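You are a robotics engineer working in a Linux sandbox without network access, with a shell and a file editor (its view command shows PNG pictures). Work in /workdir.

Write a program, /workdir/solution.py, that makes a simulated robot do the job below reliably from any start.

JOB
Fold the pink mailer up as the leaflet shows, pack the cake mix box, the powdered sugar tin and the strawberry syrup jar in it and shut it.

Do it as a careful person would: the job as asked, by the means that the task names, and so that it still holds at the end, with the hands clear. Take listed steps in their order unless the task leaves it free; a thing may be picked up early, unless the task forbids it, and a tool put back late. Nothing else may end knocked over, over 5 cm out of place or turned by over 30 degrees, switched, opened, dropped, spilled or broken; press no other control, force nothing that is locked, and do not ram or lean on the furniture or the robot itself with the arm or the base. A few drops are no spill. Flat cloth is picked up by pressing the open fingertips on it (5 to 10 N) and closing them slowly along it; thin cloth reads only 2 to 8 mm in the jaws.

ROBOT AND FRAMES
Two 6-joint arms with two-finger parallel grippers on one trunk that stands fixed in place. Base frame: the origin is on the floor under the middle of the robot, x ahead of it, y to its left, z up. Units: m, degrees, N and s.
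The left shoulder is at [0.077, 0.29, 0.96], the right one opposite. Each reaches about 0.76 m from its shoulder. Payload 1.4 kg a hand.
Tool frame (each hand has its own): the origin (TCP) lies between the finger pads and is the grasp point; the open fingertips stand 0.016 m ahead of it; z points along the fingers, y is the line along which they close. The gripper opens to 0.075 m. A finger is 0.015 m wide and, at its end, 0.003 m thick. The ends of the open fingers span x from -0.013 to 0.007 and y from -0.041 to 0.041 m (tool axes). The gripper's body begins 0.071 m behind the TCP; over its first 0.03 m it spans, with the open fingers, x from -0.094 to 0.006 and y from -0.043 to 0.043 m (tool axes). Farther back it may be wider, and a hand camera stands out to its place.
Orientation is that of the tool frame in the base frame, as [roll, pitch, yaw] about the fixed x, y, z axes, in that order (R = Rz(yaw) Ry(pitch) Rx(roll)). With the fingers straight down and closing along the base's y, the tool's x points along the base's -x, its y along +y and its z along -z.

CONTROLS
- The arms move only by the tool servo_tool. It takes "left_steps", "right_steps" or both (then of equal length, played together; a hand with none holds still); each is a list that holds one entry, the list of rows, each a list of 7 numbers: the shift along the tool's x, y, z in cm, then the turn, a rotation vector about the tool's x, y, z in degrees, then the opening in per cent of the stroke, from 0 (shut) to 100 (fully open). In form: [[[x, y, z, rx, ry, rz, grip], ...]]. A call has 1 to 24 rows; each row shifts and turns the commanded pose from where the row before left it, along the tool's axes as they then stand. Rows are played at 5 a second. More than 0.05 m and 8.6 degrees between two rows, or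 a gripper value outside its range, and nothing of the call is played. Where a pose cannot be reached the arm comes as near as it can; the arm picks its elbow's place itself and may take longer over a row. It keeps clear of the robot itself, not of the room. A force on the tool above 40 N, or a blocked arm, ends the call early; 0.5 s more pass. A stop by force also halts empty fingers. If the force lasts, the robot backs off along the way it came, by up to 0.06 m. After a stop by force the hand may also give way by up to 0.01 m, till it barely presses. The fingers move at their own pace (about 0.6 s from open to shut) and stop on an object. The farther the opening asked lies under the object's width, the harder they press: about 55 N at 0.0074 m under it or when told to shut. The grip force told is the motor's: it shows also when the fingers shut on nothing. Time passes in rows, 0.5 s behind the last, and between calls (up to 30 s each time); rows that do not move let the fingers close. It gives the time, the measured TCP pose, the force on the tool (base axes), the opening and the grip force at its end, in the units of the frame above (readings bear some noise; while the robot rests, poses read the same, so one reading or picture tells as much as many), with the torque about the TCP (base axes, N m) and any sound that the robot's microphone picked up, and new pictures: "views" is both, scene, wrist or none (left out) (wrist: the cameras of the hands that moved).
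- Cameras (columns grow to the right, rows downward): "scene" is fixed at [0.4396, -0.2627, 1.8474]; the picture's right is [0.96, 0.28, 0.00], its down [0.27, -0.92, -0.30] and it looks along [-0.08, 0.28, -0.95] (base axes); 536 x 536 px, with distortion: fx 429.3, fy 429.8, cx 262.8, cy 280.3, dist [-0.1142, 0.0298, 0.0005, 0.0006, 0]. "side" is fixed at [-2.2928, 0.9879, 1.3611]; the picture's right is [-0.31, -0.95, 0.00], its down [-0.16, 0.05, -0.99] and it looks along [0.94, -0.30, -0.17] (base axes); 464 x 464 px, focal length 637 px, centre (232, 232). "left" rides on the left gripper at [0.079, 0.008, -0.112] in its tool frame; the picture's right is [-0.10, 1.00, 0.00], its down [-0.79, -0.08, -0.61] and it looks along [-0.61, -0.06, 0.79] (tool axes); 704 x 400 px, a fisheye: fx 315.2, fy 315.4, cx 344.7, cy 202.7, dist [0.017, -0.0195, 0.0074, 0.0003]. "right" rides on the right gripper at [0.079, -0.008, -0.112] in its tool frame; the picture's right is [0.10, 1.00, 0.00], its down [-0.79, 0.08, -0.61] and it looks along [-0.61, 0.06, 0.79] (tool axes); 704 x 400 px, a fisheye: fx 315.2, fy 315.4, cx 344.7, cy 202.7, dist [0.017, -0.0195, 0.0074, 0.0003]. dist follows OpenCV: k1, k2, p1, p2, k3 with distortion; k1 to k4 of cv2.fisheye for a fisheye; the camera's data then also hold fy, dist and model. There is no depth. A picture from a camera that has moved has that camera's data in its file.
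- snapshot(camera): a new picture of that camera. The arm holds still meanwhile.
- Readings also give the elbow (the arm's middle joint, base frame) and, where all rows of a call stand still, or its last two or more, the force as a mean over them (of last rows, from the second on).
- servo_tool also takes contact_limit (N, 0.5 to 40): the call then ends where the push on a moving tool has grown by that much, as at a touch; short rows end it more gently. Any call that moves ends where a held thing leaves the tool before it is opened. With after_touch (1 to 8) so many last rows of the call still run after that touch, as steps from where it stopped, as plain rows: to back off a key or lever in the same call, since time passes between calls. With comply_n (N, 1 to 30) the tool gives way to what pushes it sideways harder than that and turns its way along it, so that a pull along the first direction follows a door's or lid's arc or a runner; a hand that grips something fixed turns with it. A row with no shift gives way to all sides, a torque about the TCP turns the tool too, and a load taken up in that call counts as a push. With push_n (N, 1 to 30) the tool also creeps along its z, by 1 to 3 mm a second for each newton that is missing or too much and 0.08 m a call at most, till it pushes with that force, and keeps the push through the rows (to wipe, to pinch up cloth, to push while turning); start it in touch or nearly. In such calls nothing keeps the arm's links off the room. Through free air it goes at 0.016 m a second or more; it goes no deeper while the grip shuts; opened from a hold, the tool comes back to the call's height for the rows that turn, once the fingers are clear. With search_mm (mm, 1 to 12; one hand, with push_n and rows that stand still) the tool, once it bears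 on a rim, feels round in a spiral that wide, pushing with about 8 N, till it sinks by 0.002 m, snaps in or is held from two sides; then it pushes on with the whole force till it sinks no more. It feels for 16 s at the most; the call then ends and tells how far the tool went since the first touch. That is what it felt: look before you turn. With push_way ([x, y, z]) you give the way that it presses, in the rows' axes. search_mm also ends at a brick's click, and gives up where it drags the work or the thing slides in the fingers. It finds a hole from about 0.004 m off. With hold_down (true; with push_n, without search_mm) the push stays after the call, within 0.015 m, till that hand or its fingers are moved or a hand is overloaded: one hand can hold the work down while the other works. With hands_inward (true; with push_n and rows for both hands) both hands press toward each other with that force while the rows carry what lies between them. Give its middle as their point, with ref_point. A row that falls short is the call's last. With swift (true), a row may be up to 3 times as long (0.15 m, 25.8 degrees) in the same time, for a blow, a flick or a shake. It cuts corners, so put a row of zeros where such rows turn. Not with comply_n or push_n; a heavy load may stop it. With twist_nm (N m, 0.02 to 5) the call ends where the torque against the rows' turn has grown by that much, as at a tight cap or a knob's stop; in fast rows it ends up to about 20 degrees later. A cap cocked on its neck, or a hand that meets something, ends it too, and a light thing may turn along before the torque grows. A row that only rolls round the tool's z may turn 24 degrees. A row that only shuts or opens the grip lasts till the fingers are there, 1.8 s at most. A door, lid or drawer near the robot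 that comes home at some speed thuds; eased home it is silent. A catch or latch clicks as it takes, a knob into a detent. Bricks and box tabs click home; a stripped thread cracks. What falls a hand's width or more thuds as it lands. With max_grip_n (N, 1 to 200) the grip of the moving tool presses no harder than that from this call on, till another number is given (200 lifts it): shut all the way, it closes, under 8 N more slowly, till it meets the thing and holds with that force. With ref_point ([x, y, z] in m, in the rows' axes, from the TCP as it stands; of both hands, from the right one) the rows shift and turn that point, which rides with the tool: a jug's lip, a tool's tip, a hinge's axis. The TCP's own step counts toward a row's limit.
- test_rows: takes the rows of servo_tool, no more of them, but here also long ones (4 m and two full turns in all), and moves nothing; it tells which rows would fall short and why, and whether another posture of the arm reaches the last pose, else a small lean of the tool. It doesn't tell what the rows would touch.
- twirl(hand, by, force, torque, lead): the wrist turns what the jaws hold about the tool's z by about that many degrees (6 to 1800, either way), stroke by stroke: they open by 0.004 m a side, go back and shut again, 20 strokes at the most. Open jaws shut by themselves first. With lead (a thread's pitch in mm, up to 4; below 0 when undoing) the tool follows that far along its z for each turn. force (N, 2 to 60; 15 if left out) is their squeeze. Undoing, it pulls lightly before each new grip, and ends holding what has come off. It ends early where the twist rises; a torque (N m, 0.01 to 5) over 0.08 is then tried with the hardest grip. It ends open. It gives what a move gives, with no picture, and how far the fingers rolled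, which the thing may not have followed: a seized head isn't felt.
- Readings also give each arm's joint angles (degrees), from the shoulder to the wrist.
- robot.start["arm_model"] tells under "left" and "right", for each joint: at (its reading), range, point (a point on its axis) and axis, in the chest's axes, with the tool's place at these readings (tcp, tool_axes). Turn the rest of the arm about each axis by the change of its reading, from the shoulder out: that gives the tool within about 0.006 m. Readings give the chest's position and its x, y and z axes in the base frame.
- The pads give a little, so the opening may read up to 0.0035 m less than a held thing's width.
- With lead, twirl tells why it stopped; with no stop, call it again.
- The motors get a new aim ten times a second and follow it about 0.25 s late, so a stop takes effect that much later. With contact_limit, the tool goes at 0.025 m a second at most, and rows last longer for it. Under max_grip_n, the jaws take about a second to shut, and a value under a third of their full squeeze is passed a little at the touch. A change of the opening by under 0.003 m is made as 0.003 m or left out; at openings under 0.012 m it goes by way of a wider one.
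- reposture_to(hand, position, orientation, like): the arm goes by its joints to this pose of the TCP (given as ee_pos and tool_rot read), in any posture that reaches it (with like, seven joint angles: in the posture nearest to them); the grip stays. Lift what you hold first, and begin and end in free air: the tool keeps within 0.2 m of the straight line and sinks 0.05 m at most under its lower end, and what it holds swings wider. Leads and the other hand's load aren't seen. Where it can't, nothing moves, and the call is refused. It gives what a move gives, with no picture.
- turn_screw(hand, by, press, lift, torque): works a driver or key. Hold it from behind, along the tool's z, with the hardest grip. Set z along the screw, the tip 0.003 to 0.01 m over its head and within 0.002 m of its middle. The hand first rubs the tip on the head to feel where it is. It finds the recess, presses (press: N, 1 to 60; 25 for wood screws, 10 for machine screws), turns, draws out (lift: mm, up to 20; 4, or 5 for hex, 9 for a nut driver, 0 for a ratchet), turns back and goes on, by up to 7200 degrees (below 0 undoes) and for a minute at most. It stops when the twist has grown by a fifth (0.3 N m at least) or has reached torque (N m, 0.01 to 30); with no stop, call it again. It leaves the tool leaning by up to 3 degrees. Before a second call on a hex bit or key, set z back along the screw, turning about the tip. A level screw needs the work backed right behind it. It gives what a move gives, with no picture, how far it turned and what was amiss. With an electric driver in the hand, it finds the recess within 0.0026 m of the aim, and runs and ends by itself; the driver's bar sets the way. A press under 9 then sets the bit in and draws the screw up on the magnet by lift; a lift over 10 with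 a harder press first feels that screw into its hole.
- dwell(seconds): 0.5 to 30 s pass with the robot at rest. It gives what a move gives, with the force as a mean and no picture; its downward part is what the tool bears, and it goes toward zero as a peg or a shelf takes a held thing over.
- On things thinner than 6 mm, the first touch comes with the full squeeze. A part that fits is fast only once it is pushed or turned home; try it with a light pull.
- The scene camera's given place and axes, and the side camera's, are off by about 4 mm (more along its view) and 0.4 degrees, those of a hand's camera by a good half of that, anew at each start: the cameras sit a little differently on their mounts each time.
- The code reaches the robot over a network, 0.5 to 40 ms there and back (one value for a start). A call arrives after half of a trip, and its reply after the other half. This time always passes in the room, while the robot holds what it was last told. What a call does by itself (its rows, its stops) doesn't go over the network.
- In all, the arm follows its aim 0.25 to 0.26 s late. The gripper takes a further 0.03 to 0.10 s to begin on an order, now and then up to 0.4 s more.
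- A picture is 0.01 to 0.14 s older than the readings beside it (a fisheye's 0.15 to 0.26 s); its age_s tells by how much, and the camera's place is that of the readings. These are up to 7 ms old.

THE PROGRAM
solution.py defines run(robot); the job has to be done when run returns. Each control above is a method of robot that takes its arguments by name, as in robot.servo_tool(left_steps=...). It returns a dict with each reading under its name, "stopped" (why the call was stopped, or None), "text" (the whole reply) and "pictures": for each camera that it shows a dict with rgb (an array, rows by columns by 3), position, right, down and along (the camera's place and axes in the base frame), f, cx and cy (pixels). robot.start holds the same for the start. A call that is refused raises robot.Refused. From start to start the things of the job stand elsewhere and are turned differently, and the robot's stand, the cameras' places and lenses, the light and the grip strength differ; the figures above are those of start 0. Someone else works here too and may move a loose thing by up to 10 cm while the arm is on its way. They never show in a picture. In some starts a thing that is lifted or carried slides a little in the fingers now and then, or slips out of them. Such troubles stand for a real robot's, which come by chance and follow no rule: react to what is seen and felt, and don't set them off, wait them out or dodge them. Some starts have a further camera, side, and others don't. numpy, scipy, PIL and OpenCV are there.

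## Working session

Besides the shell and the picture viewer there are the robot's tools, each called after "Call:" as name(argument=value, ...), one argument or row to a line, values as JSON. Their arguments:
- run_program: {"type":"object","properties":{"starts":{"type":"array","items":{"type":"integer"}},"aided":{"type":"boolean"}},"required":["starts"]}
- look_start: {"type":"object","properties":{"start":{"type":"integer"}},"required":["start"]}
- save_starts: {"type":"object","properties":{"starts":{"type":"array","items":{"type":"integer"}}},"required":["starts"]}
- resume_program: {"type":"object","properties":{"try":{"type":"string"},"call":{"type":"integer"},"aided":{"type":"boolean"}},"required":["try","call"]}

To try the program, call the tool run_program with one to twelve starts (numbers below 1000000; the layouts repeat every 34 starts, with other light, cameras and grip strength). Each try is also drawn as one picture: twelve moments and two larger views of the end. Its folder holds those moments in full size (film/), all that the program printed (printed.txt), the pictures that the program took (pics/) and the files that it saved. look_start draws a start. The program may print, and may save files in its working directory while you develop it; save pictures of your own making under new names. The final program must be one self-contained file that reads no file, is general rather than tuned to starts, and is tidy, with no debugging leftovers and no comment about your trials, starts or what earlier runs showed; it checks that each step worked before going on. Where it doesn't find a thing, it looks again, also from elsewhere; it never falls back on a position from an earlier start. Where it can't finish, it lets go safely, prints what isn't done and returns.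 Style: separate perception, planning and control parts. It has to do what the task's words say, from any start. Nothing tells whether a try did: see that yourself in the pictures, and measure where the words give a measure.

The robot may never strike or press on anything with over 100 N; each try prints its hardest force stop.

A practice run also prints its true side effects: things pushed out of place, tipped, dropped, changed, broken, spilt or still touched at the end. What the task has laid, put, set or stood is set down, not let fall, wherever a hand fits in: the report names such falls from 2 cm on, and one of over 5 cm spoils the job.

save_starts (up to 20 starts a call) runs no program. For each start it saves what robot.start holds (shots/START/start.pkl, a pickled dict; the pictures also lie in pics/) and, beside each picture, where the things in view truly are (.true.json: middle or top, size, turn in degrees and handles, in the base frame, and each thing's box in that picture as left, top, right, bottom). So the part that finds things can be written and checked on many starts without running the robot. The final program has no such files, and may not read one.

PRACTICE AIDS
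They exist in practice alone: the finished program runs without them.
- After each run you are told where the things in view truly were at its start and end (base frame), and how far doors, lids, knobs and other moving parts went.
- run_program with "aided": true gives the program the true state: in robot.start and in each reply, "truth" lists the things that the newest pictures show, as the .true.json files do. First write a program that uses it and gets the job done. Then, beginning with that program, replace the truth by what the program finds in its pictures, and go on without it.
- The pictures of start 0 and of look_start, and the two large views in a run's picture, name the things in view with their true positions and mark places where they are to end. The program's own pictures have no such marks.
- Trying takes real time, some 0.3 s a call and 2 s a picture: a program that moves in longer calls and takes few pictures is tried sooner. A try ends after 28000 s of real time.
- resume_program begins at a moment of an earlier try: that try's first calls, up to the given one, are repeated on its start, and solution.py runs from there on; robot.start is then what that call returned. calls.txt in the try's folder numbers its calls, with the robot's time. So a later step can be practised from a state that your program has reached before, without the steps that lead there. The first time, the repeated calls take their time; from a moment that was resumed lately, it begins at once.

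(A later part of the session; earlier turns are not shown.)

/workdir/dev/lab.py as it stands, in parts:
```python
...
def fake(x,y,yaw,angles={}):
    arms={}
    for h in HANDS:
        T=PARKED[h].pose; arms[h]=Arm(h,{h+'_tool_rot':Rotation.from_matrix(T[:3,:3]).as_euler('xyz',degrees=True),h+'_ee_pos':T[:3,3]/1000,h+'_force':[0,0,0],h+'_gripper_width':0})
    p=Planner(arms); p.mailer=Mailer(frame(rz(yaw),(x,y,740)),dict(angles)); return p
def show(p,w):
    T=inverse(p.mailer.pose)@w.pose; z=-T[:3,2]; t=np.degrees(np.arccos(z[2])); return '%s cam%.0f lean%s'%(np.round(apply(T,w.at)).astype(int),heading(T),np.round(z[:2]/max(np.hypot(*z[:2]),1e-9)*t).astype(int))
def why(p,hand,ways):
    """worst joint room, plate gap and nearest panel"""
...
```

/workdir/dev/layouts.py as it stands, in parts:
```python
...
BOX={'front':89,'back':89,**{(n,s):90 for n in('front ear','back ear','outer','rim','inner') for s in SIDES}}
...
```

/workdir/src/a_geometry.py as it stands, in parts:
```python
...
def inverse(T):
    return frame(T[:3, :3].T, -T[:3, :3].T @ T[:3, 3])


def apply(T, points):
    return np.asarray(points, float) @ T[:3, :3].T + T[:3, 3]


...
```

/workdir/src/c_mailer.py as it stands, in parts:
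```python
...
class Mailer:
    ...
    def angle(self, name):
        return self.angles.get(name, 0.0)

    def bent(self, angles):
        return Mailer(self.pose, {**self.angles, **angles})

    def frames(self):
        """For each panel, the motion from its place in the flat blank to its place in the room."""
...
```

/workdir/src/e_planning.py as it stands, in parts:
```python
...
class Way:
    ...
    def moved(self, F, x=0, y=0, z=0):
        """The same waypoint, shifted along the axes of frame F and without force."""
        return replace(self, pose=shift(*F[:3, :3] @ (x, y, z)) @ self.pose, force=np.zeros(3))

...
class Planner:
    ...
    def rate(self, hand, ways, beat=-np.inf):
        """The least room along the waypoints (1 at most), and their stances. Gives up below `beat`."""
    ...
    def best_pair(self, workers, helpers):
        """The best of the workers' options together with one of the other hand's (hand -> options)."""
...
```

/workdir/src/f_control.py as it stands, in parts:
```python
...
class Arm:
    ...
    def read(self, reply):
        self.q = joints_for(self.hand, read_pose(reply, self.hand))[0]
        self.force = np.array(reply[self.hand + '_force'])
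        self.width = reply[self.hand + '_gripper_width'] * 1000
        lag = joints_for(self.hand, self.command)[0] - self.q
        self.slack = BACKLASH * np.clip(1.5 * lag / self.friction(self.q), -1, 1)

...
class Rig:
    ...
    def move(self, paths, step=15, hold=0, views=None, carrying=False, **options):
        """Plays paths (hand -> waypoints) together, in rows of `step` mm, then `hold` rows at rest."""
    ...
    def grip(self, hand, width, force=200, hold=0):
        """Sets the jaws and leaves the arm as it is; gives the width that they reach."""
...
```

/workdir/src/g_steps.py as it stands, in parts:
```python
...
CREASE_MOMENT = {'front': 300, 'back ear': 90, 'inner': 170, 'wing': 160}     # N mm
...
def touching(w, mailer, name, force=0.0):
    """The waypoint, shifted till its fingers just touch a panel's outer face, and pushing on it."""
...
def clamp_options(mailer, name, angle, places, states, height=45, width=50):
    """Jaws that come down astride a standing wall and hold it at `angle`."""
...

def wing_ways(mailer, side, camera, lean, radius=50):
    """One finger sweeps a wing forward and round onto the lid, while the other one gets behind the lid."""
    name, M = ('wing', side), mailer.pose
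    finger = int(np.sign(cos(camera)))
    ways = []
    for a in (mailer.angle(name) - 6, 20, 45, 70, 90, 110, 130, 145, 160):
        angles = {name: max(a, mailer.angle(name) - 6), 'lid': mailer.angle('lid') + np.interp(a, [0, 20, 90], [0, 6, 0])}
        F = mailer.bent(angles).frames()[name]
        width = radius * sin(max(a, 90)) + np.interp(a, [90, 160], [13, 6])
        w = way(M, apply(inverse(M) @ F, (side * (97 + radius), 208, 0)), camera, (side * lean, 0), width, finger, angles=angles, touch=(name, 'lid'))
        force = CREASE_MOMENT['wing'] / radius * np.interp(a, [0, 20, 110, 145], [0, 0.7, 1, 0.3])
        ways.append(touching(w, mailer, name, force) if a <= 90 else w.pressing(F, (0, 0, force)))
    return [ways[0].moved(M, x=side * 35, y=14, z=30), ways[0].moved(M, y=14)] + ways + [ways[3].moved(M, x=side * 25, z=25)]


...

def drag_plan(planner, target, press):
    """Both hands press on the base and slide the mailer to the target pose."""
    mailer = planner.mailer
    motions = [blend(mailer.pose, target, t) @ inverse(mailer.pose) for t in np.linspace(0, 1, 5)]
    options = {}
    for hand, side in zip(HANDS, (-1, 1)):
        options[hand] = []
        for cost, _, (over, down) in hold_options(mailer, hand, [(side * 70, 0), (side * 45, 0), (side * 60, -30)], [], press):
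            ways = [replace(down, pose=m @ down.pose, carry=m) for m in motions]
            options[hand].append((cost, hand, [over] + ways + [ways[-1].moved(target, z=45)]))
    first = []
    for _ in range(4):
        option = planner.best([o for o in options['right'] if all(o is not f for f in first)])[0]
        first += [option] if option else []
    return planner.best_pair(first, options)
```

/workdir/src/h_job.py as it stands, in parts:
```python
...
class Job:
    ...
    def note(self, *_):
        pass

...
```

```bash
cd /workdir; cat src/h_job.py dev/lab.py dev/layouts.py; cat solution.py; cat /tmp/u.py; cat tools/dry.py tools/log tools/build.py
```

```text
# ---------------------------------------------------------------------------------------------
# The steps of the job
# ---------------------------------------------------------------------------------------------

class Job:
    def __init__(self, rig):
        self.rig, self.arms, self.move = rig, rig.arms, rig.move
        self.planner = Planner(rig.arms)

    @property
    def mailer(self):
        return self.planner.mailer

    def note(self, *_):
        pass

    def go(self, goals, **options):
        self.move(self.planner.route(goals), step=40, **options)

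    def alone(self, hand, ways):
        """Goes to the first of the waypoints, with the other hand out of the way of them all."""
        other = self.arms[OTHER[hand]]
        stances = self.planner.rate(hand, ways)[1]
        goals = {hand: ways[0]}
        if arms_gap(stances, [Stance(other, other.goal)]) < 3:
            goals[other.hand] = PARKED[other.hand]
        self.go(goals)

    def pinch_lift(self, name, places, tops=(50, 40, 32), press=18, squeeze=12):
        """Takes a flat panel from crease to edge and tips it up, so that its edge stays off the table."""
        option, value = self.planner.best(pinch_lift_options(self.mailer, name, places, tops))
        if not option:
            raise Trouble(f'no hand reaches the {name}')
        _, hand, ways, top = option
        arm, down, E = self.arms[hand], ways[1], self.mailer.crease(name)
        self.note('pinch %s %.2f top %d' % (name, value, top), down)
        self.alone(hand, ways)
        self.move({hand: [down.moved(E, z=9)]})
        self.rig.settle([hand])
        self.note('above', E, hand)
        inner = np.sign(down.at[1])
        self.move({hand: [down, down.pressing(E, (0, 0, -0.6 * press), tip(8 * inner)),
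                          down.pressing(E, (0, 0, -press), tip(inner * down.width / 3))]}, step=6)
        self.note('down', E, hand)
        held = self.rig.grip(hand, 0, squeeze)
        at = tip(inner * held / 2)
        place = apply(inverse(E) @ arm.pose(), at)
        self.note('shut %s' % place, E, hand)
        pivot = E @ shift(place[0], place[1], CARD)

        def rolled(angle, force):
            pose = pivot @ frame(rx(-angle)) @ inverse(pivot) @ down.pose
            return Way(pose).pressing(E, (0, 0, -force), tip(inner * (held / 2 + 8)))

        self.move({hand: [rolled(a, np.interp(a, [20, 60], [press, 0.6 * press])) for a in np.linspace(5, top, 4)]}, step=14, hold=2)
        self.note('top', E, hand)
        kept = arm.width > PANELS[name].length - 14
        self.move({hand: [rolled(0.45 * top, 0.5 * press), rolled(0.4 * top, 0)]}, step=20)
        self.rig.grip(hand, min(OPEN, held + 8), hold=0)
        self.move({hand: [replace(rolled(0.3 * top, 0), width=min(OPEN, held + 8)).moved(E, z=60)]}, step=20)
        self.mailer.angles[name] = 0.57 * (top - 12) * kept
        return kept

    def scoop(self, name, places, last, holds, press):
        """Folds a lifted panel well past upright while the other hand holds the blank down."""
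        options, value = scoop_plan(self.planner, name, places, last, holds, press)
        if not options:
            raise Trouble(f'the hands do not reach the {name}')
        (_, hand, ways, _), (_, other, holding) = options
        E = self.mailer.crease(name)
        self.note('scoop %s %.2f' % (name, value), ways[2], holding[1])
        self.go({hand: ways[0], other: holding[0]})
        hold = holding[2]
        self.move({hand: [ways[1].moved(E, z=8)], other: [hold.moved(E, z=9)]})
        self.rig.settle([hand], 2)
        self.note('above', E, hand, other)
        self.move({hand: [ways[1]], other: [hold, hold.pressing(E, (0, 0, -press))]}, step=8)
        self.move({hand: [ways[1].moved(E, y=7), ways[2]]}, step=8)
        self.note('touch', E, hand, other)

        def against(w):
            return replace(hold, force=np.r_[-0.6 * w.force[:2], -press])

        for part in (ways[3:6], ways[6:]):
            self.move({hand: part, other: [against(w) for w in part]}, step=12, hold=4 * (part[-1] is ways[-1]), views='scene')
            self.note('fold', E, hand, other)
        back = [w.moved(E) for w in ways[:1:-1] if w.angles[name] > 0.42 * last]
        self.move({hand: back + [back[-1].moved(E, y=-8, z=50)], other: [hold.pressing(E, (0, 0, -8))]}, step=25)
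        self.move({other: [hold, holding[0]]}, step=20)
        self.mailer.angles[name] = 0.59 * (last - 12)

    def front_ear(self, side, wall=86, last=160):
        options, value = front_ear_plan(self.planner, side, wall, last)
        if not options:
            raise Trouble('the hands do not reach a front ear')
        (_, hand, ways), (_, other, holding) = options
        M = self.mailer.pose
        self.note('front ear %d %.2f' % (side, value), ways[2], ways[-2], holding[1])
        self.go({hand: ways[0], other: holding[0]})
        self.move({hand: [ways[1]], other: [holding[1]]})
        self.rig.settle([other], 2)
        self.rig.grip(other, 0, 30)
        self.move({other: [replace(holding[1], width=0).pressing(M, (0, 0, -6))]})
        self.note('clamped', M, hand, other)
        for part in (ways[2:7], ways[7:-1]):
            self.move({hand: part}, step=15, hold=4 * (part[-1] is ways[-2]), views='scene')
            self.note('sweep', M, hand, other)
        self.move({hand: [w.moved(M) for w in ways[-3:-7:-1]] + [ways[-6].moved(M, z=55)]}, step=25)
        self.move({other: [replace(holding[1], width=0)]})
        self.rig.grip(other, 50)
        self.move({other: [holding[0]]}, step=20)
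        self.mailer.angles['front ear', side] = 0.59 * (last - 12)

    def crank(self, side, squeeze=9):
        hand = HANDS[side > 0]
        option, value = self.planner.best(crank_options(self.mailer, hand, side), floor=-1)
        if not option:
            raise Trouble('the hand does not reach a back ear')
        _, _, ways, count = option
        M, arm = self.mailer.pose, self.arms[hand]
        self.note('crank %d %.2f' % (side, value), ways[2], ways[count - 1], ways[-1])
        self.alone(hand, ways)
        self.move({hand: [ways[1]]})
        self.rig.settle([hand], 2)
        self.rig.grip(hand, 0, hold=1)
        self.note('gripped', M, hand)
        shut = [replace(w, width=0) for w in ways]
        self.move({hand: shut[2:count]}, step=14, views='scene')
        self.note('cranked', M, hand)
        drift = shift(*(apply(arm.pose(), tip()) - apply(arm.goal.pose, tip()))[:2])
        self.mailer.pose = M = drift @ M
        shut = [replace(w, pose=drift @ w.pose) for w in shut]
        self.move({hand: [shut[count].pressing(M, (0, -1, -6))]}, views='scene')
        self.note('pressed', M, hand)
        self.rig.grip(hand, 0, squeeze, hold=2)
        for w in shut[count + 1:]:
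            self.move({hand: [w]}, step=5, hold=2, views='scene')
            self.note('pin', M, hand)
        self.move({hand: [shut[-1]]}, hold=3, views='scene')
        self.note('stop', M, hand)
        self.rig.grip(hand, 0, hold=2)
        self.mailer.angles.update(ways[-1].angles)
        self.tilt_back(hand, 86)
        return hand

    def tilt_back(self, hand, angle):
        """Turns the hand that holds a back ear till the back wall stands at this angle."""
        arm, M = self.arms[hand], self.mailer.pose
        pose = M @ about(rx(angle - self.mailer.angle('back')), (0, 66.5, CARD / 2)) @ inverse(M) @ arm.pose()
        self.move({hand: [Way(pose).pressing(M, (0, 0, -8), apply(inverse(pose) @ M, (apply(inverse(M), pose[:3, 3])[0], 25, 0)))]}, step=6, views='scene')
        self.mailer.angles['back'] = angle
        self.note('tilted', M, hand)

    def back_ear(self, side, holder, last):
        """Bends a back ear that stands out too far inward again."""
        hand, keeper, name = OTHER[holder], self.arms[holder], ('back ear', side)
        option, value = self.planner.best(back_ear_options(self.mailer, side, hand, last), [Stance(keeper, keeper.goal)], floor=-0.3)
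        if not option:
            raise Trouble('the hand does not reach a back ear')
        ways, M = option[2], self.mailer.pose
        self.note('back ear %.2f' % value, ways[2], ways[-1])
        self.go({hand: ways[0]})
        self.move({hand: ways[1:]}, step=12, hold=2, views='scene')
        self.note('bent', M, hand)
        self.move({hand: [w.moved(M) for w in ways[:2:-1]] + [ways[3].moved(M, y=-30, z=50)]}, step=20)

    def roll(self, side, holder, press=14):
        """Rolls a side over its ears while the other hand holds the mailer down."""
        hand, keeper = OTHER[holder], self.arms[holder]
        option, value = self.planner.best(roll_options(self.mailer, side, hand), [Stance(keeper, keeper.goal)], floor=-0.5)
        if not option:
            raise Trouble('the hands do not reach a side')
        _, _, ways, count = option
        M = self.mailer.pose
        self.note('roll %d %.2f' % (side, value), ways[2], ways[-1])
        self.go({hand: ways[0]})
        self.move({hand: [ways[1]]})
        self.rig.settle([hand], 2)
        hold = replace(keeper.goal, at=apply(inverse(keeper.goal.pose) @ M, (-side * 85, 20, 0)))
        for part in (ways[2:7], ways[7:count], ways[count:count + 3], ways[count + 3:-2]):
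            self.move({hand: part, holder: [replace(hold, force=np.r_[-0.5 * w.force[:2], -press]) for w in part]},
                      step=8, views='scene', max_grip_n=200)
            self.note('roll', M, hand, holder)
        self.move({hand: [replace(ways[-3].moved(M, z=ways[-2].pose[2, 3] - ways[-3].pose[2, 3]), width=ways[-3].width), ways[-2]],
                   holder: [hold.pressing(M, (0, 0, -8))]}, step=4, hold=3, views='scene')
        self.note('closed', M, hand, holder)
        return self.seat(hand, side)

    def seat(self, hand, side):
        """Presses a rolled side down and squeezes it till both of its tabs click into their slots."""
        arm, clicks = self.arms[hand], self.rig.clicks
        off = apply(inverse(self.mailer.pose) @ arm.pose(), tip())[0] - side * 104.5
        self.mailer.pose = M = self.mailer.pose @ shift(off)
        for press in (19, 22, 25):
            self.move({hand: [astride(self.mailer, side, 15, 14, 3), astride(self.mailer, side, 13, 14, press)]}, step=4, hold=1)
            self.rig.grip(hand, 0, 6, hold=2)
            self.rig.grip(hand, 14, hold=2)
            self.look()
            self.note('pressed', M, hand)
            if self.rig.clicks - clicks >= 2:
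                break
        else:
            return False
        self.move({hand: [astride(self.mailer, side, 20, 30), astride(self.mailer, side, 13, 30, 20)]}, step=5, hold=1)
        self.move({hand: [astride(self.mailer, side, 25, 30)]})
        self.mailer.angles.update(arm.goal.angles)
        return True

    def pack(self, good):
        option, value = self.planner.best(pack_options(self.mailer, good), floor=0.3)
        if not option:
            option, value = fetch_plan(self.planner, good)
            if not option:
                raise Trouble(f'no hand reaches the {good.name}')
            good = self.transfer(good, option, value)
            option, value = self.planner.best(pack_options(self.mailer, good), floor=-0.3)
        return self.transfer(good, option, value)

    def transfer(self, good, option, value, squeeze=14):
        _, hand, (over, take, above, lower, put), source, target = option
        arm, M = self.arms[hand], self.mailer.pose
        self.note('pack %s %s %.2f' % (good.name, hand, value), take, put)
        self.alone(hand, option[2])
        self.move({hand: [take.moved(source, z=12)]}, hold=1)
        self.rig.settle([hand], 3)
        self.move({hand: [take]}, step=6, hold=1)
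        self.rig.settle([hand], 2)
        held = self.rig.grip(hand, 0, squeeze)
        self.note('taken', source, hand)
        self.planner.blocks.remove(good)
        slip = inverse(take.pose) @ arm.pose()
        above, lower, put = (replace(w, pose=w.pose @ slip, width=held) for w in (above, lower, put))
        arm.weight = WEIGHT[good.name]
        self.move({hand: [replace(take.moved(source, z=45), width=held)]}, carrying=True)
        arm.load = apply(inverse(take.pose), good.corners())
        self.go({hand: above}, carrying=True)
        self.move({hand: [lower]}, hold=1, carrying=True)
        self.rig.settle([hand], 2)
        self.move({hand: [put.moved(target, z=5)]}, step=8, hold=1, carrying=True)
        self.rig.settle([hand], 2)
        self.note('low', M, hand)
        self.move({hand: [put.moved(target, z=-1)]}, step=3, hold=1, carrying=True)
        self.note('put', M, hand)
        self.rig.grip(hand, option[2][-1].width)
        self.move({hand: [replace(w, width=arm.goal.width) for w in (lower, above)]})
        self.planner.blocks.append(good.at(target))
        return self.planner.blocks[-1]

    def let_go(self, hand, width=30, height=60):
        """Takes the force off, opens the jaws and draws them back along the fingers."""
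        arm = self.arms[hand]
        self.move({hand: [Way(arm.pose(), arm.goal.width)]})
        self.rig.grip(hand, width)
        self.move({hand: [arm.goal.moved(arm.goal.pose, z=-height)]})

    def carry(self, hand, target):
        """Slides the mailer, which the hand holds by a wall, to the target pose."""
        arm = self.arms[hand]
        grasp = inverse(self.mailer.pose) @ arm.pose()
        self.move({hand: [Way(blend(self.mailer.pose, target, t) @ shift(z=1) @ grasp) for t in np.linspace(0, 1, 5)] + [Way(target @ grasp)]}, step=12)
        self.mailer.pose = arm.pose() @ inverse(grasp)

    def wing(self, side):
        """Folds a wing flat onto the lid, so that it springs back no farther than upright."""
        options, value = wing_plan(self.planner, side)
        if not options:
            raise Trouble('the hands do not reach a wing')
        (_, hand, ways), (_, other, holding) = options
        M = self.mailer.pose
        self.note('wing %d %.2f' % (side, value), ways[2], holding[1])
        self.go({hand: ways[0], other: holding[0]})
        self.move({hand: [ways[1]], other: [holding[1]]}, hold=1)
        self.rig.settle([other], 2)
        self.rig.grip(other, 0, 30)
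        hold = self.arms[other].goal
        for part in (ways[2:5], ways[5:7], ways[7:9], ways[9:-1]):
            self.move({hand: part, other: [replace(hold, force=np.r_[-0.5 * w.force[:2], -10]) for w in part]}, step=12, views='scene')
            self.note('sweep', M, hand, other)
        self.rig.grip(hand, 0, 14, hold=2)
        self.look()
        self.note('pinched', M, hand, other)
        self.rig.grip(hand, ways[-2].width)
        self.move({hand: [w.moved(M) for w in ways[-3:4:-1]] + ways[-1:]}, step=20)
        self.move({other: [hold]})
        self.rig.grip(other, holding[0].width)
        self.move({other: [holding[0]]}, step=20)
        self.mailer.angles['wing', side] = 92

    def drag(self, target, press=9):
        options, value = drag_plan(self.planner, target, press)
        if not options:
            raise Trouble('the hands do not reach the base')
        paths, M = {hand: ways for _, hand, ways in options}, self.mailer.pose
        self.note('drag %.2f' % value, *[ways[1] for ways in paths.values()])
        self.go({hand: ways[0] for hand, ways in paths.items()})
        self.move({hand: [ways[1].moved(M, z=8), ways[1].moved(M), ways[1]] for hand, ways in paths.items()}, step=10)
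        for hand, ways in paths.items():
            along = ways[-2].pose[:3, 3] - ways[1].pose[:3, 3]
            pull = 0.3 * press * along / max(np.linalg.norm(along), 10)
            paths[hand] = [replace(w, force=w.force + pull) for w in ways[2:-1]] + [ways[-2], ways[-2].moved(M), ways[-1]]
        self.move(paths, step=10)
        self.mailer.pose = target
import sys,os,pickle,glob,time,copy,traceback
sys.path[:0]=['/workdir/dev','/workdir/tools']
for f in sorted(glob.glob('/workdir/src/*.py')): exec(compile(open(f).read(),f,'exec'))
from PIL import Image
np.set_printoptions(precision=1,suppress=True,linewidth=190)
TN={'front wall':'front','back wall':'back','lid':'lid','front flap':'flap','flap':'flap','lid flap':'flap','tuck flap':'flap'}
for s_,n_ in((1,'right'),(-1,'left')):
    for a_,b_ in(('front ear',)*2,('back ear',)*2,('outer wall','outer'),('wall top','rim'),('inner wall','inner'),('lid wing','wing'),('wing','wing')): TN[n_+' '+a_]=(b_,s_)
def vec(v): return '('+','.join('%.0f'%x for x in v).replace('-0','0')+')'
def short(n): return n[:2] if isinstance(n,str) else 'lr'[n[1]>0]+'.'+''.join(w[:2] for w in n[0].split())
def true_mailer(things,old=None):
    T={t['name'].replace('pink mailer ',''):t for t in things}; ang=dict(old.angles) if old else {}
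    for k,t in T.items():
        if 'now' in t: ang[TN[k]]=t['now']
    A=[];B=[]
    for k,v in{'front wall':(0,-66.5),'back wall':(0,66.5),'right outer wall':(108.2,0),'left outer wall':(-108.2,0),'pink mailer':(0,0)}.items():
        if k in T: A.append(v); B.append(np.array(T[k].get('pivot',T[k]['centre'])[:2])*1000)
    if len(A)<2: return Mailer(old.pose,ang) if old else None
    A=np.array(A);B=np.array(B);a=A-A.mean(0);b=B-B.mean(0)
    th=np.degrees(np.arctan2((a[:,0]*b[:,1]-a[:,1]*b[:,0]).sum(),(a*b).sum()))
    return Mailer(frame(rz(th),[*(B.mean(0)-rz(th)[:2,:2]@A.mean(0)),740]),ang)
def describe(m): return 'M(%.0f,%.0f,%.1f) '%(*m.pose[:2,3],heading(m.pose))+' '.join('%s=%.0f'%(short(k),v) for k,v in m.angles.items() if abs(v)>1.5)
class Tap:
    """wraps robot: keeps truth, numbers calls, saves pictures with state"""
    def __init__(s,robot): s.r=robot; s.start=robot.start; s.Refused=robot.Refused; s.m=None; s.n=0; s.things={}; s.rig=None; s.note(robot.start)
    def note(s,r):
        s.last=r
        if r.get('truth'):
            s.m=true_mailer(r['truth'],s.m); s.things.update({t['name']:t for t in r['truth']})
    def __getattr__(s,k):
        def f(**a):
            r=getattr(s.r,k)(**a); s.n+=k not in('snapshot','test_rows'); s.note(r) if k!='test_rows' else 0
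            if k!='test_rows':
                if r['stopped'] or 'short' in r['text']: print('!!',r['t'],r['stopped'],[l[-110:] for l in r['text'].split('\n') if 'short' in l])
                for l in r['text'].split('\n'):
                    if any(k in l.lower() for k in('sound','hear','click','thud','microph')): print('    %.1f'%r['t'],l)
            return r
        return f
class LabRig(Rig):
    def _take(s,reply,hands):
        if reply['stopped']: print('   forces at stop',*[vec(reply[h+'_force']) for h in HANDS])
        try: Rig._take(s,reply,hands)
        finally:
            pickle.dump((s.arms,s.robot.m,s.robot.n,getattr(s,'extra',None)),open('st_%.1f.pkl'%reply['t'],'wb'))
class Lab(Job):
    def __init__(s,robot,run=None):
        sys.stdout=sys.stdout if hasattr(type(robot),'mock') else open('log.txt','w',buffering=1); s.robot=Tap(robot); s.rig=LabRig(s.robot)
        if run:
            t=robot.start['t']; f=min(glob.glob('/workdir/runs/%s_*/st_*.pkl'%run),key=lambda f:abs(float(f.split('st_')[-1][:-4])-t))
            s.rig.arms,s.robot.m,s.robot.n,s.rig.extra=pickle.load(open(f,'rb')); print('resume',t,f[-13:])
            if hasattr(type(robot),'mock'): robot.set(s.rig.arms); s.rig.reply=robot.start
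            for a in s.rig.arms.values(): a.read(robot.start); a.goal=Way(**a.goal.__dict__); a.__dict__.setdefault('holding',False); a.__dict__.setdefault('weight',0.); a.__dict__.setdefault('load',np.zeros((0,3)))
        Job.__init__(s,s.rig); s.plan=s.planner; s.look()
    def look(s,names=None):
        if hasattr(type(s.robot.r),'mock') and s.plan.mailer: s.robot.m=s.plan.mailer
        s.robot.snapshot(camera='scene'); s.plan.mailer=s.robot.m.bent({}); d=describe(s.robot.m).split(); print('  look',*[w for w in d if w not in getattr(s,'seen',[])]); s.seen=d; return s.robot.m
    def goods(s):
        G={}
        for n,k,sz in(('cake mix box','cake',(54,105,28)),('powdered sugar tin','tin',(55,55,28)),('strawberry syrup jar','jar',(45,45,43))):
            t=s.robot.things.get(n) or dict(centre={'cake':[.554,-.152,.766],'tin':[.616,-.219,.766],'jar':[.7,-.246,.773]}[k],yaw=55)
            G[k]=Block(k,frame(rz(t['yaw']+90),np.array(t['centre'])*1000-(0,0,sz[2]/2)),sz,k!='cake')
        return G
    def goto(s,goals,**k): s.move(s.plan.route(goals),step=40,**k)
    def note(s,tag,*a):
        if a and isinstance(a[0],Way): print(tag,' || '.join(show(s.plan,w) for w in a))
        else: s.say(tag,*a)
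    def say(s,tag,F=None,*hands):
        if hasattr(type(s.robot.r),'mock'): return
        F=s.plan.mailer.pose if F is None else F; o=''
        for h in hands:
            a=s.arms[h]; o+=' %s%s e%s F%s w%.1f'%(h[0].upper(),vec(apply(inverse(F)@a.pose(),a.goal.at)),vec(-a.miss()@F[:3,:3]),vec(a.force@F[:3,:3]),a.width)
        d=describe(s.robot.m).split(); seen=getattr(s,'seen',[]); s.seen=d
        print('%.1f'%s.rig.reply['t'],tag,o,'|',' '.join(w for w in d if w not in seen))
    def shot(s,name,cams=HANDS):
        for h in cams*(not hasattr(type(s.robot.r),'mock')):
            r=s.robot.snapshot(camera=h); a=s.arms[h]
            pickle.dump((r['pictures'][h],a.pose(),forward(h,a.q),a.errors,a.width,s.robot.m,{k:(b.pose(),b.width,b.q+b.offsets) for k,b in s.arms.items()}),open('shot_%s_%s.pkl'%(name,h),'wb'))
            Image.fromarray(r['pictures'][h]['rgb']).save('%s_%s.png'%(name,h))
    def calibrate(s):
        import flat,cam
        M=s.robot.m.pose.copy(); Mm=M.copy(); Mm[:3,3]/=1000; views={h:[] for h in HANDS}
        for it,(x,y,z,yaw,pit,rol) in enumerate([(360,160,870,29,0,0),(450,130,830,6,-17,6),(420,200,800,63,-11,-11),(330,130,810,69,-6,17),(300,200,860,6,-29,0),(420,170,850,-17,6,17)]):
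            s.goto({h:Way(frame(rz(-k*yaw)@ry(pit)@rx(-k*rol)@DOWN,[x,M[1,3]*.5+k*y,z])) for h,k in zip(HANDS,SIDES)},hold=2,views='wrist')
            for h,a in s.arms.items():
                c=cam.Cam(s.rig.reply['pictures'][h]); X=inverse(read_pose(s.rig.reply,h))@frame(c.R,c.p*1000)
                mount=lambda e:X@frame(turn(e[12:]),e[9:12]); U=a.pose()@mount(a.errors); c.R,c.p=U[:3,:3],U[:3,3]/1000
                T,g,_,_=flat.fit_cam(c,Mm); T[:3,3]*=1000
                if g.sum()>80: views[h].append((a.q-a.slack,T))
                pr=np.r_[[.06]*6,[20]*3,[2]*3,[.25]*3]; k=np.array([0,0,150])
                def f(e):
                    D=[inverse(a.pose_at(q,e)@mount(e))@T for q,T in views[h]]
                    return np.r_[np.ravel([np.r_[apply(d,k)-k,turn_vector(d[:3,:3])/.17] for d in D]),e/pr]
                o=least_squares(f,a.errors,loss='soft_l1',x_scale=pr); qg=a.joints(a.goal.pose)[0]; a.errors=o.x; a.goal=replace(a.goal,pose=a.pose_at(qg))
                if it==5: print(h,len(views[h]),np.sqrt((o.fun[:-15].reshape(-1,6)**2).mean(0)),np.degrees(o.x[:6]),o.x[6:])
def guarded(f):
    def run(robot):
        try: f(robot)
        except Exception: print(traceback.format_exc()[-700:])
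    return run
def fake(x,y,yaw,angles={}):
    arms={}
    for h in HANDS:
        T=PARKED[h].pose; arms[h]=Arm(h,{h+'_tool_rot':Rotation.from_matrix(T[:3,:3]).as_euler('xyz',degrees=True),h+'_ee_pos':T[:3,3]/1000,h+'_force':[0,0,0],h+'_gripper_width':0})
    p=Planner(arms); p.mailer=Mailer(frame(rz(yaw),(x,y,740)),dict(angles)); return p
def show(p,w):
    T=inverse(p.mailer.pose)@w.pose; z=-T[:3,2]; t=np.degrees(np.arccos(z[2])); return '%s cam%.0f lean%s'%(np.round(apply(T,w.at)).astype(int),heading(T),np.round(z[:2]/max(np.hypot(*z[:2]),1e-9)*t).astype(int))
def why(p,hand,ways):
    """worst joint room, plate gap and nearest panel"""
    o=[]
    for i,w in enumerate(ways):
        st=Stance(p.arms[hand],w); q=np.degrees(p.arms[hand].joints(w.pose)[0]); m=p.mailer.bent(w.angles)
        c=st.clearance(m,p.blocks,w.touch,1); who=''
        if c<12:
            hp=hand_points(w.width); pts=np.vstack([apply(w.pose,hp),st.true[HAND_BALLS:]]); rad=np.r_[np.zeros(len(hp)),RADII[HAND_BALLS:]]; b=(1e9,'')
            for k,(n,F) in enumerate(m.frames().items()):
                l=apply(inverse(F),pts); g=np.hypot((l[:,:2]@EDGES[k][:,:2].T+EDGES[k][:,2]).max(1).clip(0),l[:,2]-1.5)-rad
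                if n in w.touch or (w.touch and F[2,2]>.99 and abs(F[2,3]-740)<10): g[:2*len(FINGER)]=1e9
                j=g.argmin(); b=min(b,(g[j],short(n)+':'+(str(hp[j].astype(int).tolist()).replace(' ','') if j<len(hp) else 'B%d'%(j-len(hp)+HAND_BALLS))))
            who='%.0f'%c+(b[1] if b[0]-3<c+.5 else 'table')
        j=np.minimum(q-np.degrees(LOW),np.degrees(HIGH)-q).argmin()
        e=('j%d=%.0f/r%.0f'%(j,q[j],st.room) if st.room<7 else 'plate%.1f'%st.ease() if st.ease()<1 else '')
        if e or who: o.append('%d[%s %s]'%(i,e,who))
    return ' '.join(o)
def why2(p,hand,ways,other):
    b=Stance(p.arms[OTHER[hand]],other); o=[]
    for i,w in enumerate(ways):
        a=Stance(p.arms[hand],w); g=np.minimum(cdist(a.read,b.read),cdist(a.true,b.true))-RADII[:,None]-RADII
        if g.min()<12: o.append('%d[%.0f %d-%d]'%(i,g.min(),*np.unravel_index(g.argmin(),g.shape)))
    return ' '.join(o)
from lab import *
import json
BOX={'front':89,'back':89,**{(n,s):90 for n in('front ear','back ear','outer','rim','inner') for s in SIDES}}
def layout(s):
    T={}
    for f in glob.glob(f'/workdir/shots/{s}/pics/*.true.json'):
        J=json.load(open(f)); T.update({t['name']:t for t in (J if isinstance(J,list) else J['things'])})
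    G={k:Block(k,frame(rz(T[n]['yaw']+90),np.array(T[n]['centre'])*1000-(0,0,sz[2]/2)),sz,k!='cake') for n,k,sz in(('cake mix box','cake',(54,105,28)),('powdered sugar tin','tin',(55,55,28)),('strawberry syrup jar','jar',(45,45,43)))}
    a,b=G['cake'].pose[:3,3],G['jar'].pose[:3,3]
    return true_mailer(list(T.values())),G
def blank_points(m): return np.vstack([apply(m.pose,np.c_[p.outline,np.zeros(len(p.outline))]) for p in PANELS.values()])
def board(G): return Block('board',frame(G['cake'].pose[:3,:3],G['tin'].pose[:3,3])@frame(rz(-3),(0,-15,-12)),(260,160,12))
def table(m,G): return ConvexHull(np.vstack([blank_points(m),board(G).corners()])[:,:2]).equations
import sys; sys.path.insert(0,'/workdir/dev')
from layouts import *
@guarded
def run(robot):
    j=Lab(robot,'054'); G=j.goods(); j.planner.blocks=[G[k].at(j.mailer.pose@shift(*PLACES[k][0],3)) for k in G]
    for s in SIDES:
        j.wing(s); j.look()
import sys; sys.path.insert(0,'/workdir/dev')
from layouts import *
p=fake(403,105,-88,BOX)
for side in SIDES:
  for facing,lean in((90,45),(90,55),(90,65),(-90,72),(-90,78),(-90,85)):
    h=HANDS[side>0]; w=wing_ways(p.mailer,side,90+side*facing,lean); print(side,facing,lean,'%.2f'%p.rate(h,w)[0],why(p,h,w)[:130])
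"""dry run of solution.py on an ideal robot: dry.py TIME_OF_RESUME"""
import sys,os; sys.path[:0]=['/workdir/dev','/workdir']; os.makedirs('/tmp/dry',exist_ok=True); os.chdir('/tmp/dry')
from lab import *
class Mock:
    mock=1
    class Refused(Exception): pass
    def __init__(s): s.T={h:PARKED[h].pose for h in HANDS}; s.w={h:0 for h in HANDS}; s.t=float(sys.argv[1]); s.start=s.r()
    def set(s,arms): s.T={h:a.command for h,a in arms.items()}; s.start=s.r()
    def r(s):
        r={'t':s.t,'stopped':None,'text':'','pictures':{}}
        for h,T in s.T.items(): r.update({h+'_tool_rot':Rotation.from_matrix(T[:3,:3]).as_euler('xyz',degrees=True),h+'_ee_pos':T[:3,3]/1000,h+'_force':[0,0,0],h+'_grip_force':50,h+'_gripper_width':s.w[h]})
        return r
    def snapshot(s,**k): return s.r()
    def servo_tool(s,**k):
        for h in HANDS:
            for row in k.get(h+'_steps',[[]])[0]:
                s.T[h]=s.T[h]@frame(turn(row[3:6]),np.array(row[:3])*10); s.w[h]=row[6]*.00075 if row[6] or k.get('max_grip_n',200)>13 else .064
                n=len(k[h+'_steps'][0])
        s.t+=.5+.2*n; return s.r()
Rig.settle=lambda *a,**k:None
import solution; m=Mock(); solution.run(m); print('t',m.t)
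#!/bin/bash
cat $(ls -d /workdir/runs/* | tail -1)/log.txt
import glob,sys
src='\n\n'.join(open(f).read() for f in sorted(glob.glob('/workdir/src/*.py')))
open('/workdir/dev/sol.py','w').write(src)
if len(sys.argv)>1: open('/workdir/solution.py','w').write(src)
```

```bash
cd /workdir; python3 - <<'E'
import re
s=open('src/g_steps.py').read()
a=s.index('def wing_ways'); b=s.index('def drag_plan')
s=s[:a]+'''def wing_ways(mailer, side, swing, out, tilt, last=174, radius=53):
    """Shut fingertips sweep a wing forward and round onto the lid. They push low down, so that the lid gives little."""
    name, M, first = ('wing', side), mailer.pose, mailer.angle(('wing', side))
    ways = []
    for a in np.r_[first - 6, np.linspace(first + 15, last, 9)]:
        angles = {name: a, 'lid': mailer.angle('lid') + 7 * cos(a) * (a > first)}
        point = apply(inverse(M) @ mailer.bent(angles).frames()[name], (side * (97 + radius), 200, 0))
        lean = side * np.interp(a, [0, 70, 170], [18, 26, out]), -tilt * np.interp(a, [15, 60, 140], [0, 0.35, 1])
        w = way(M, point, -90 - side * swing * np.clip(a / 140, 0, 1), lean, angles=angles, touch=(name, 'lid'))
        ways.append(touching(w, mailer, name, CREASE_MOMENT['wing'] / radius * (a > first)))
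    return [ways[0].moved(M, x=side * 15, y=12, z=60), ways[0].moved(M, y=12)] + ways + [ways[6].moved(M, x=side * 25, y=-25, z=35)]


def wing_plan(planner, side):
    mailer = planner.mailer
    workers = [(0.002 * abs(swing) + 0.01 * (50 - tilt), hand, wing_ways(mailer, side, swing, out, tilt))
               for swing, out, tilt in product((0, 30, -30, 60), (25, 10), (50, 44)) for hand in HANDS]
    states = [{('wing', side): a} for a in (0, 90, 160)]
    return planner.best_pair(workers, clamp_options(mailer, 'front', mailer.angle('front'), [-side * x for x in (30, 55, 75)], states, 52, 24))


'''+s[b:]
open('src/g_steps.py','w').write(s)
E
cat > /tmp/u.py <<'E'
import sys; sys.path.insert(0,'/workdir/dev')
from layouts import *
p=fake(403,105,-88,BOX)
for side in SIDES:
  for swing,out,tilt in product((0,30,-30,60),(25,10),(50,)):
    h=HANDS[side>0]; w=wing_ways(p.mailer,side,swing,out,tilt); print(side,swing,out,tilt,'%.2f'%p.rate(h,w)[0],why(p,h,w)[:150])
  t=time.time(); o,v=wing_plan(p,side); print(v,time.time()-t, o and (o[0][:2],show(p,o[0][2][-2]),show(p,o[1][2][1])))
E
python3 /tmp/u.py
```

```text
1 0 25 50 -2.94 0[j3=94/r-21 ] 1[j3=88/r-11 ] 2[j3=82/r-1 ]
1 0 10 50 -2.94 0[j3=94/r-21 ] 1[j3=88/r-11 ] 2[j3=82/r-1 ]
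1 30 25 50 -2.94 0[j3=94/r-21 ] 1[j3=88/r-11 ] 2[j3=82/r-1 ] 11[ 11fl:[-84,29,-48]]
1 30 10 50 -2.94 0[j3=94/r-21 ] 1[j3=88/r-11 ] 2[j3=82/r-1 ]
1 -30 25 50 -2.94 0[j3=94/r-21 ] 1[j3=88/r-11 ] 2[j3=82/r-1 ] 5[ 11fl:[-81,55,-62]] 6[ 12fl:[-94,41,-62]]
1 -30 10 50 -2.94 0[j3=94/r-21 ] 1[j3=88/r-11 ] 2[j3=82/r-1 ] 5[ 11fl:[-81,55,-62]] 6[ 11fl:[-94,41,-62]]
1 60 25 50 -2.94 0[j3=94/r-21 ] 1[j3=88/r-11 ] 2[j3=82/r-1 ]
1 60 10 50 -2.94 0[j3=94/r-21 ] 1[j3=88/r-11 ] 2[j3=82/r-1 ]
0.0 0.2460925579071045 None
-1 0 25 50 -0.35 0[j3=90/r-2 ]
-1 0 10 50 -0.35 0[j3=90/r-2 ]
-1 30 25 50 -0.35 0[j3=90/r-2 ] 11[ 11fl:[-84,-29,-48]]
-1 30 10 50 -0.35 0[j3=90/r-2 ]
-1 -30 25 50 -0.35 0[j3=90/r-2 ] 5[ 11fl:[-81,-55,-62]] 6[ 12fl:[-94,-41,-62]]
-1 -30 10 50 -0.35 0[j3=90/r-2 ] 5[ 11fl:[-81,-55,-62]] 6[ 11fl:[-94,-41,-62]]
-1 60 25 50 -0.35 0[j3=90/r-2 ]
-1 60 10 50 -0.35 0[j3=90/r-2 ]
0.0 0.23672962188720703 None
```

```bash
cd /workdir; python3 - <<'E'
s=open('src/g_steps.py').read()
s=s.replace("def wing_ways(mailer, side, swing, out, tilt, last=174, radius=53):","def wing_ways(mailer, side, swing, start, end, last=174, radius=52):")
s=s.replace("lean = side * np.interp(a, [0, 70, 170], [18, 26, out]), -tilt * np.interp(a, [15, 60, 140], [0, 0.35, 1])",
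"lean = side * np.interp(a, [0, 70, 170], [start[0], 30, end[0]]), -np.interp(a, [15, 140], [start[1], end[1]])")
s=s.replace("return [ways[0].moved(M, x=side * 15, y=12, z=60), ways[0].moved(M, y=12)]","return [ways[0].moved(M, x=side * 45, y=12, z=25), ways[0].moved(M, y=12)]")
s=s.replace("""    workers = [(0.002 * abs(swing) + 0.01 * (50 - tilt), hand, wing_ways(mailer, side, swing, out, tilt))
               for swing, out, tilt in product((0, 30, -30, 60), (25, 10), (50, 44)) for hand in HANDS]""",
"""    workers = [(0.002 * abs(swing) + 0.005 * start[1], HANDS[side > 0], wing_ways(mailer, side, swing, start, end))
               for swing, start, end in product((0, 30, -30), ((25, 0), (35, 0), (35, 10), (42, 20)), ((25, 50), (10, 50)))]""")
open('src/g_steps.py','w').write(s)
E
cat > /tmp/u.py <<'E'
import sys; sys.path.insert(0,'/workdir/dev')
from layouts import *
p=fake(403,105,-88,BOX)
for side in SIDES:
  for start in ((25, 0), (35, 0), (35, 10), (42, 20)):
    h=HANDS[side>0]; w=wing_ways(p.mailer,side,0,start,(25,50)); print(side,start,'%.2f'%p.rate(h,w)[0],why(p,h,w)[:150])
  t=time.time(); o,v=wing_plan(p,side); print(v,time.time()-t, o and (o[0][:2],show(p,o[0][2][2]),show(p,o[0][2][-2]),show(p,o[1][2][1])))
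E
python3 /tmp/u.py; python3 tools/dry.py 549.2
```

```text
1 (25, 0) 0.11 0[j3=83/r3 ] 1[j3=79/r1 ]
1 (35, 0) 1.00 
1 (35, 10) 1.00 
1 (42, 20) 1.00 
0.94 0.6710796356201172 ((0.0, 'right'), '[148  83 135] cam-90 lean[35  0]', '[ 46  66 136] cam-105 lean[ 25 -50]', '[-30 -67  52] cam-0 lean[-15  -1]')
-1 (25, 0) 0.59 0[j3=84/r4 ]
-1 (35, 0) 0.14 0[j3=87/r1 ]
-1 (35, 10) 1.00 
-1 (42, 20) 1.00 
0.85 0.6503880023956299 ((0.05, 'left'), '[-147   89  135] cam-87 lean[-35 -10]', '[-46  66 136] cam-75 lean[-25 -50]', '[ 55 -67  52] cam0 lean[15 -1]')
resume 549.2 /st_549.1.pkl
  look M(403,105,-88.0) fr=89 l.ou=90 l.frea=90 ba=89 r.frea=90 r.ou=90 l.ri=89 l.baea=90 r.ri=90 r.baea=90 l.in=90 r.in=89
wing 1 0.94 [148  83 135] cam-90 lean[25  0] || [-30 -67  52] cam-0 lean[-15  -1]
  look
  look r.wi=92
wing -1 0.79 [-147   89  135] cam-87 lean[-35 -10] || [ 75 -67  52] cam0 lean[15 -1]
  look
  look l.wi=92
t 592.7000000000004
```

```bash
cd /workdir; python3 - <<'E'
s=open('src/h_job.py').read()
a=s.index("        for part in (ways[2:5], ways[5:7], ways[7:9], ways[9:-1]):"); b=s.index("        self.move({other: [hold]})\n        self.rig.grip(other, holding[0].width)")
s=s[:a]+'''        for part in (ways[2:5], ways[5:7], ways[7:9], ways[9:11], ways[11:-1]):
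            self.move({hand: part, other: [replace(hold, force=np.r_[-0.5 * w.force[:2], -10]) for w in part]},
                      step=12, hold=3 * (part[-1] is ways[-2]), views='scene')
            self.note('sweep', M, hand, other)
        self.move({hand: [w.moved(M) for w in ways[-3:-6:-1]] + ways[-1:]}, step=20, views='scene')
        self.note('off', M, hand, other)
'''+s[b:]
open('src/h_job.py','w').write(s)
s=open('src/g_steps.py').read()
s=s.replace("[ways[6].moved(M, x=side * 25, y=-25, z=35)]","[ways[6].moved(M, x=side * 30, y=-25, z=30)]")
open('src/g_steps.py','w').write(s)
E
python3 tools/dry.py 549.2
```

```text
resume 549.2 /st_549.1.pkl
  look M(403,105,-88.0) fr=89 l.ou=90 l.frea=90 ba=89 r.frea=90 r.ou=90 l.ri=89 l.baea=90 r.ri=90 r.baea=90 l.in=90 r.in=89
wing 1 0.94 [148  83 135] cam-90 lean[25  0] || [-30 -67  52] cam-0 lean[-15  -1]
  look r.wi=92
wing -1 0.79 [-147   89  135] cam-87 lean[-35 -10] || [ 75 -67  52] cam0 lean[15 -1]
  look l.wi=92
t 589.3000000000002
```

Call:
resume_program(
  try="054",
  call=343,
  aided=true,
)

```text
refused: try: one of 043_start16, 044_start16, 045_start16, 046_start16, 047_start16, 048_start16, 049_start16, 050_start16, 051_start16, 052_start16, 053_start16, 054_start16
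```

```bash
cd /workdir; tools/log
```

```text
resume 417.1 /st_416.8.pkl
  look M(403,106,-88.2) fr=89 l.ou=90 l.frea=90 ba=89 r.frea=90 r.ou=90 l.ri=89 l.baea=90 r.ri=92 r.baea=90 l.in=90 r.in=89
  look M(402,106,-87.9) r.ri=90
pack cake right 1.00 [261 144  23] cam-37 lean[ 21 -16] || [-32   7  14] cam-90 lean[  0 -26]
436.5 taken  R(0,3,11) e(0,0,0) F(1,2,0) w51.6 | 
451.1 low  R(-36,8,22) e(-4,1,2) F(-4,1,7) w51.6 | M(403,107,-88.1)
452.3 put  R(-36,8,21) e(-4,1,8) F(-1,-2,8) w51.2 | 
  look M(403,106,-88.2)
cake [-26.8   7.2   3. ] -179.83307224207493
pack tin right 1.00 [335 205  23] cam-152 lean[-33 -18] || [32 32 14] cam-90 lean[  0 -38]
470.6 taken  R(4,4,8) e(4,0,-3) F(-3,0,0) w54.0 | M(403,106,-88.1)
488.4 low  R(37,33,16) e(1,1,-1) F(-1,0,0) w54.0 | M(403,106,-88.2)
489.5 put  R(37,32,13) e(1,0,3) F(0,-1,2) w54.0 | 
  look M(403,105,-88.0)
tin [42.2 27.   3. ] -80.95828931295998
pack jar right 0.87 [363 289  37] cam-120 lean[-21 -36] || [290 152  38] cam-78 lean[  8 -41]
512.1 taken  R(0,4,19) e(0,0,-7) F(0,0,-1) w44.0 | M(403,105,-88.2)
520.0 low  R(290,151,34) e(-1,0,-2) F(0,-1,0) w44.0 | M(403,105,-88.1)
521.1 put  R(290,153,31) e(0,2,1) F(0,-1,0) w44.0 | 
pack jar right 1.00 [290 151  38] cam-78 lean[  4 -21] || [ 37 -25  29] cam-90 lean[  0 -21]
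529.9 taken  R(0,2,22) e(0,-1,-4) F(0,-1,4) w44.0 | 
544.6 low  R(37,-26,31) e(0,0,1) F(-2,2,-2) w44.0 | 
545.7 put  R(38,-25,27) e(1,1,3) F(1,-1,5) w44.0 | 
  look M(403,105,-88.0)
jar [ 44.5 -23.1   2.5] -98.95828931295995
```

Call:
resume_program(
  try="054_start16",
  call=343,
  aided=true,
)

```text
start 16: the program ran to its end; ended at 598 s after 31 calls; force stops 0; side effects: none; picture: runs/055_start16/film.png
truly, at the start (base frame, m): pink mailer middle [0.349, 0.125, 0.741], turned -63.0 degrees; cake mix box middle [0.541, -0.138, 0.766], turned 56.0 degrees; pink mailer inside top [0.353, 0.127, 0.743], turned -63.0 degrees; powdered sugar tin middle [0.604, -0.204, 0.766], turned 41.0 degrees; strawberry syrup jar middle [0.688, -0.231, 0.773], turned 53.0 degrees; pink mailer front wall middle [0.258, 0.078, 0.741], turned to 0.0 degrees (shut 90.0, open 0.0); pink mailer left outer wall middle [0.283, 0.254, 0.741], turned to 0.0 degrees (shut 90.0, open 0.0); pink mailer left front ear middle [0.197, 0.199, 0.741], turned to -0.0 degrees (shut 90.0, open 0.0); pink mailer back wall middle [0.441, 0.172, 0.741], turned to -0.0 degrees (shut 90.0, open 0.0); pink mailer right front ear middle [0.321, -0.042, 0.741], turned to -0.0 degrees (shut 90.0, open 0.0); pink mailer right outer wall middle [0.416, -0.004, 0.741], turned to 0.0 degrees (shut 90.0, open 0.0); pink mailer left wall top middle [0.265, 0.289, 0.741], turned to 0.0 degrees (shut 90.0, open 0.0); pink mailer left back ear middle [0.378, 0.292, 0.741], turned to 0.0 degrees (shut 90.0, open 0.0); pink mailer right wall top middle [0.434, -0.039, 0.741], turned to 0.0 degrees (shut 90.0, open 0.0); pink mailer right back ear middle [0.502, 0.052, 0.741],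 turned to 0.0 degrees (shut 90.0, open 0.0); pink mailer left inner wall middle [0.247, 0.324, 0.741], turned to 0.0 degrees (shut 90.0, open 0.0)
truly, at the end (base frame, m): pink mailer middle [0.403, 0.105, 0.741], turned -88.0 degrees; cake mix box middle [0.409, 0.132, 0.757], turned 3.0 degrees; pink mailer inside top [0.407, 0.105, 0.743], turned -88.0 degrees; powdered sugar tin middle [0.431, 0.063, 0.757], turned 101.0 degrees; strawberry syrup jar middle [0.38, 0.06, 0.764], turned 84.0 degrees; pink mailer left lid wing middle [0.442, 0.203, 0.881], turned to 90.9 degrees (shut 90.0, open 0.0); pink mailer right wall top middle [0.407, 0.0, 0.815], turned to 90.1 degrees (shut 90.0, open 0.0); pink mailer left wall top middle [0.399, 0.21, 0.815], turned to 88.8 degrees (shut 90.0, open 0.0); pink mailer right front ear middle [0.37, -0.001, 0.777], turned to 89.6 degrees (shut 90.0, open 0.0); pink mailer right lid wing middle [0.456, -0.008, 0.881], turned to 49.7 degrees (shut 90.0, open 0.0); pink mailer right inner wall middle [0.406, 0.004, 0.778], turned to 89.3 degrees (shut 90.0, open 0.0); pink mailer right outer wall middle [0.407, -0.004, 0.778], turned to 89.6 degrees (shut 90.0, open 0.0); pink mailer front wall middle [0.336, 0.103, 0.778], turned to 89.7 degrees (shut 90.0, open 0.0); pink mailer left outer wall middle [0.399, 0.213, 0.778], turned to 89.6 degrees (shut 90.0, open 0.0); pink mailer left inner wall middle [0.399, 0.206, 0.779], turned to 90.6 degrees (shut 90.0, open 0.0); pink mailer left front ear middle [0.363, 0.209, 0.777], turned to 89.6 degrees (shut 90.0, open 0.0)
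truly, parts that move: pink mailer front wall turns from 90 (shut) to 0 (open) degrees: 0 at the start, 0 to 154.4 on the way, 89.7 at the end; pink mailer left outer wall turns from 90 (shut) to 0 (open) degrees: 0 at the start, 0 to 90.4 on the way, 89.6 at the end; pink mailer left front ear turns from 90 (shut) to 0 (open) degrees: -0 at the start, -45.1 to 165.3 on the way, 89.6 at the end; pink mailer back wall turns from 90 (shut) to 0 (open) degrees: -0 at the start, -0.1 to 91.7 on the way, 89 at the end; pink mailer right front ear turns from 90 (shut) to 0 (open) degrees: -0 at the start, -45.1 to 172 on the way, 89.6 at the end; pink mailer right outer wall turns from 90 (shut) to 0 (open) degrees: 0 at the start, -0.2 to 90.4 on the way, 89.6 at the end; pink mailer left wall top turns from 90 (shut) to 0 (open) degrees: 0 at the start, -0.3 to 90 on the way, 88.8 at the end; pink mailer left back ear turns from 90 (shut) to 0 (open) degrees: 0 at the start, 0 to 161.6 on the way, 89.6 at the end
```

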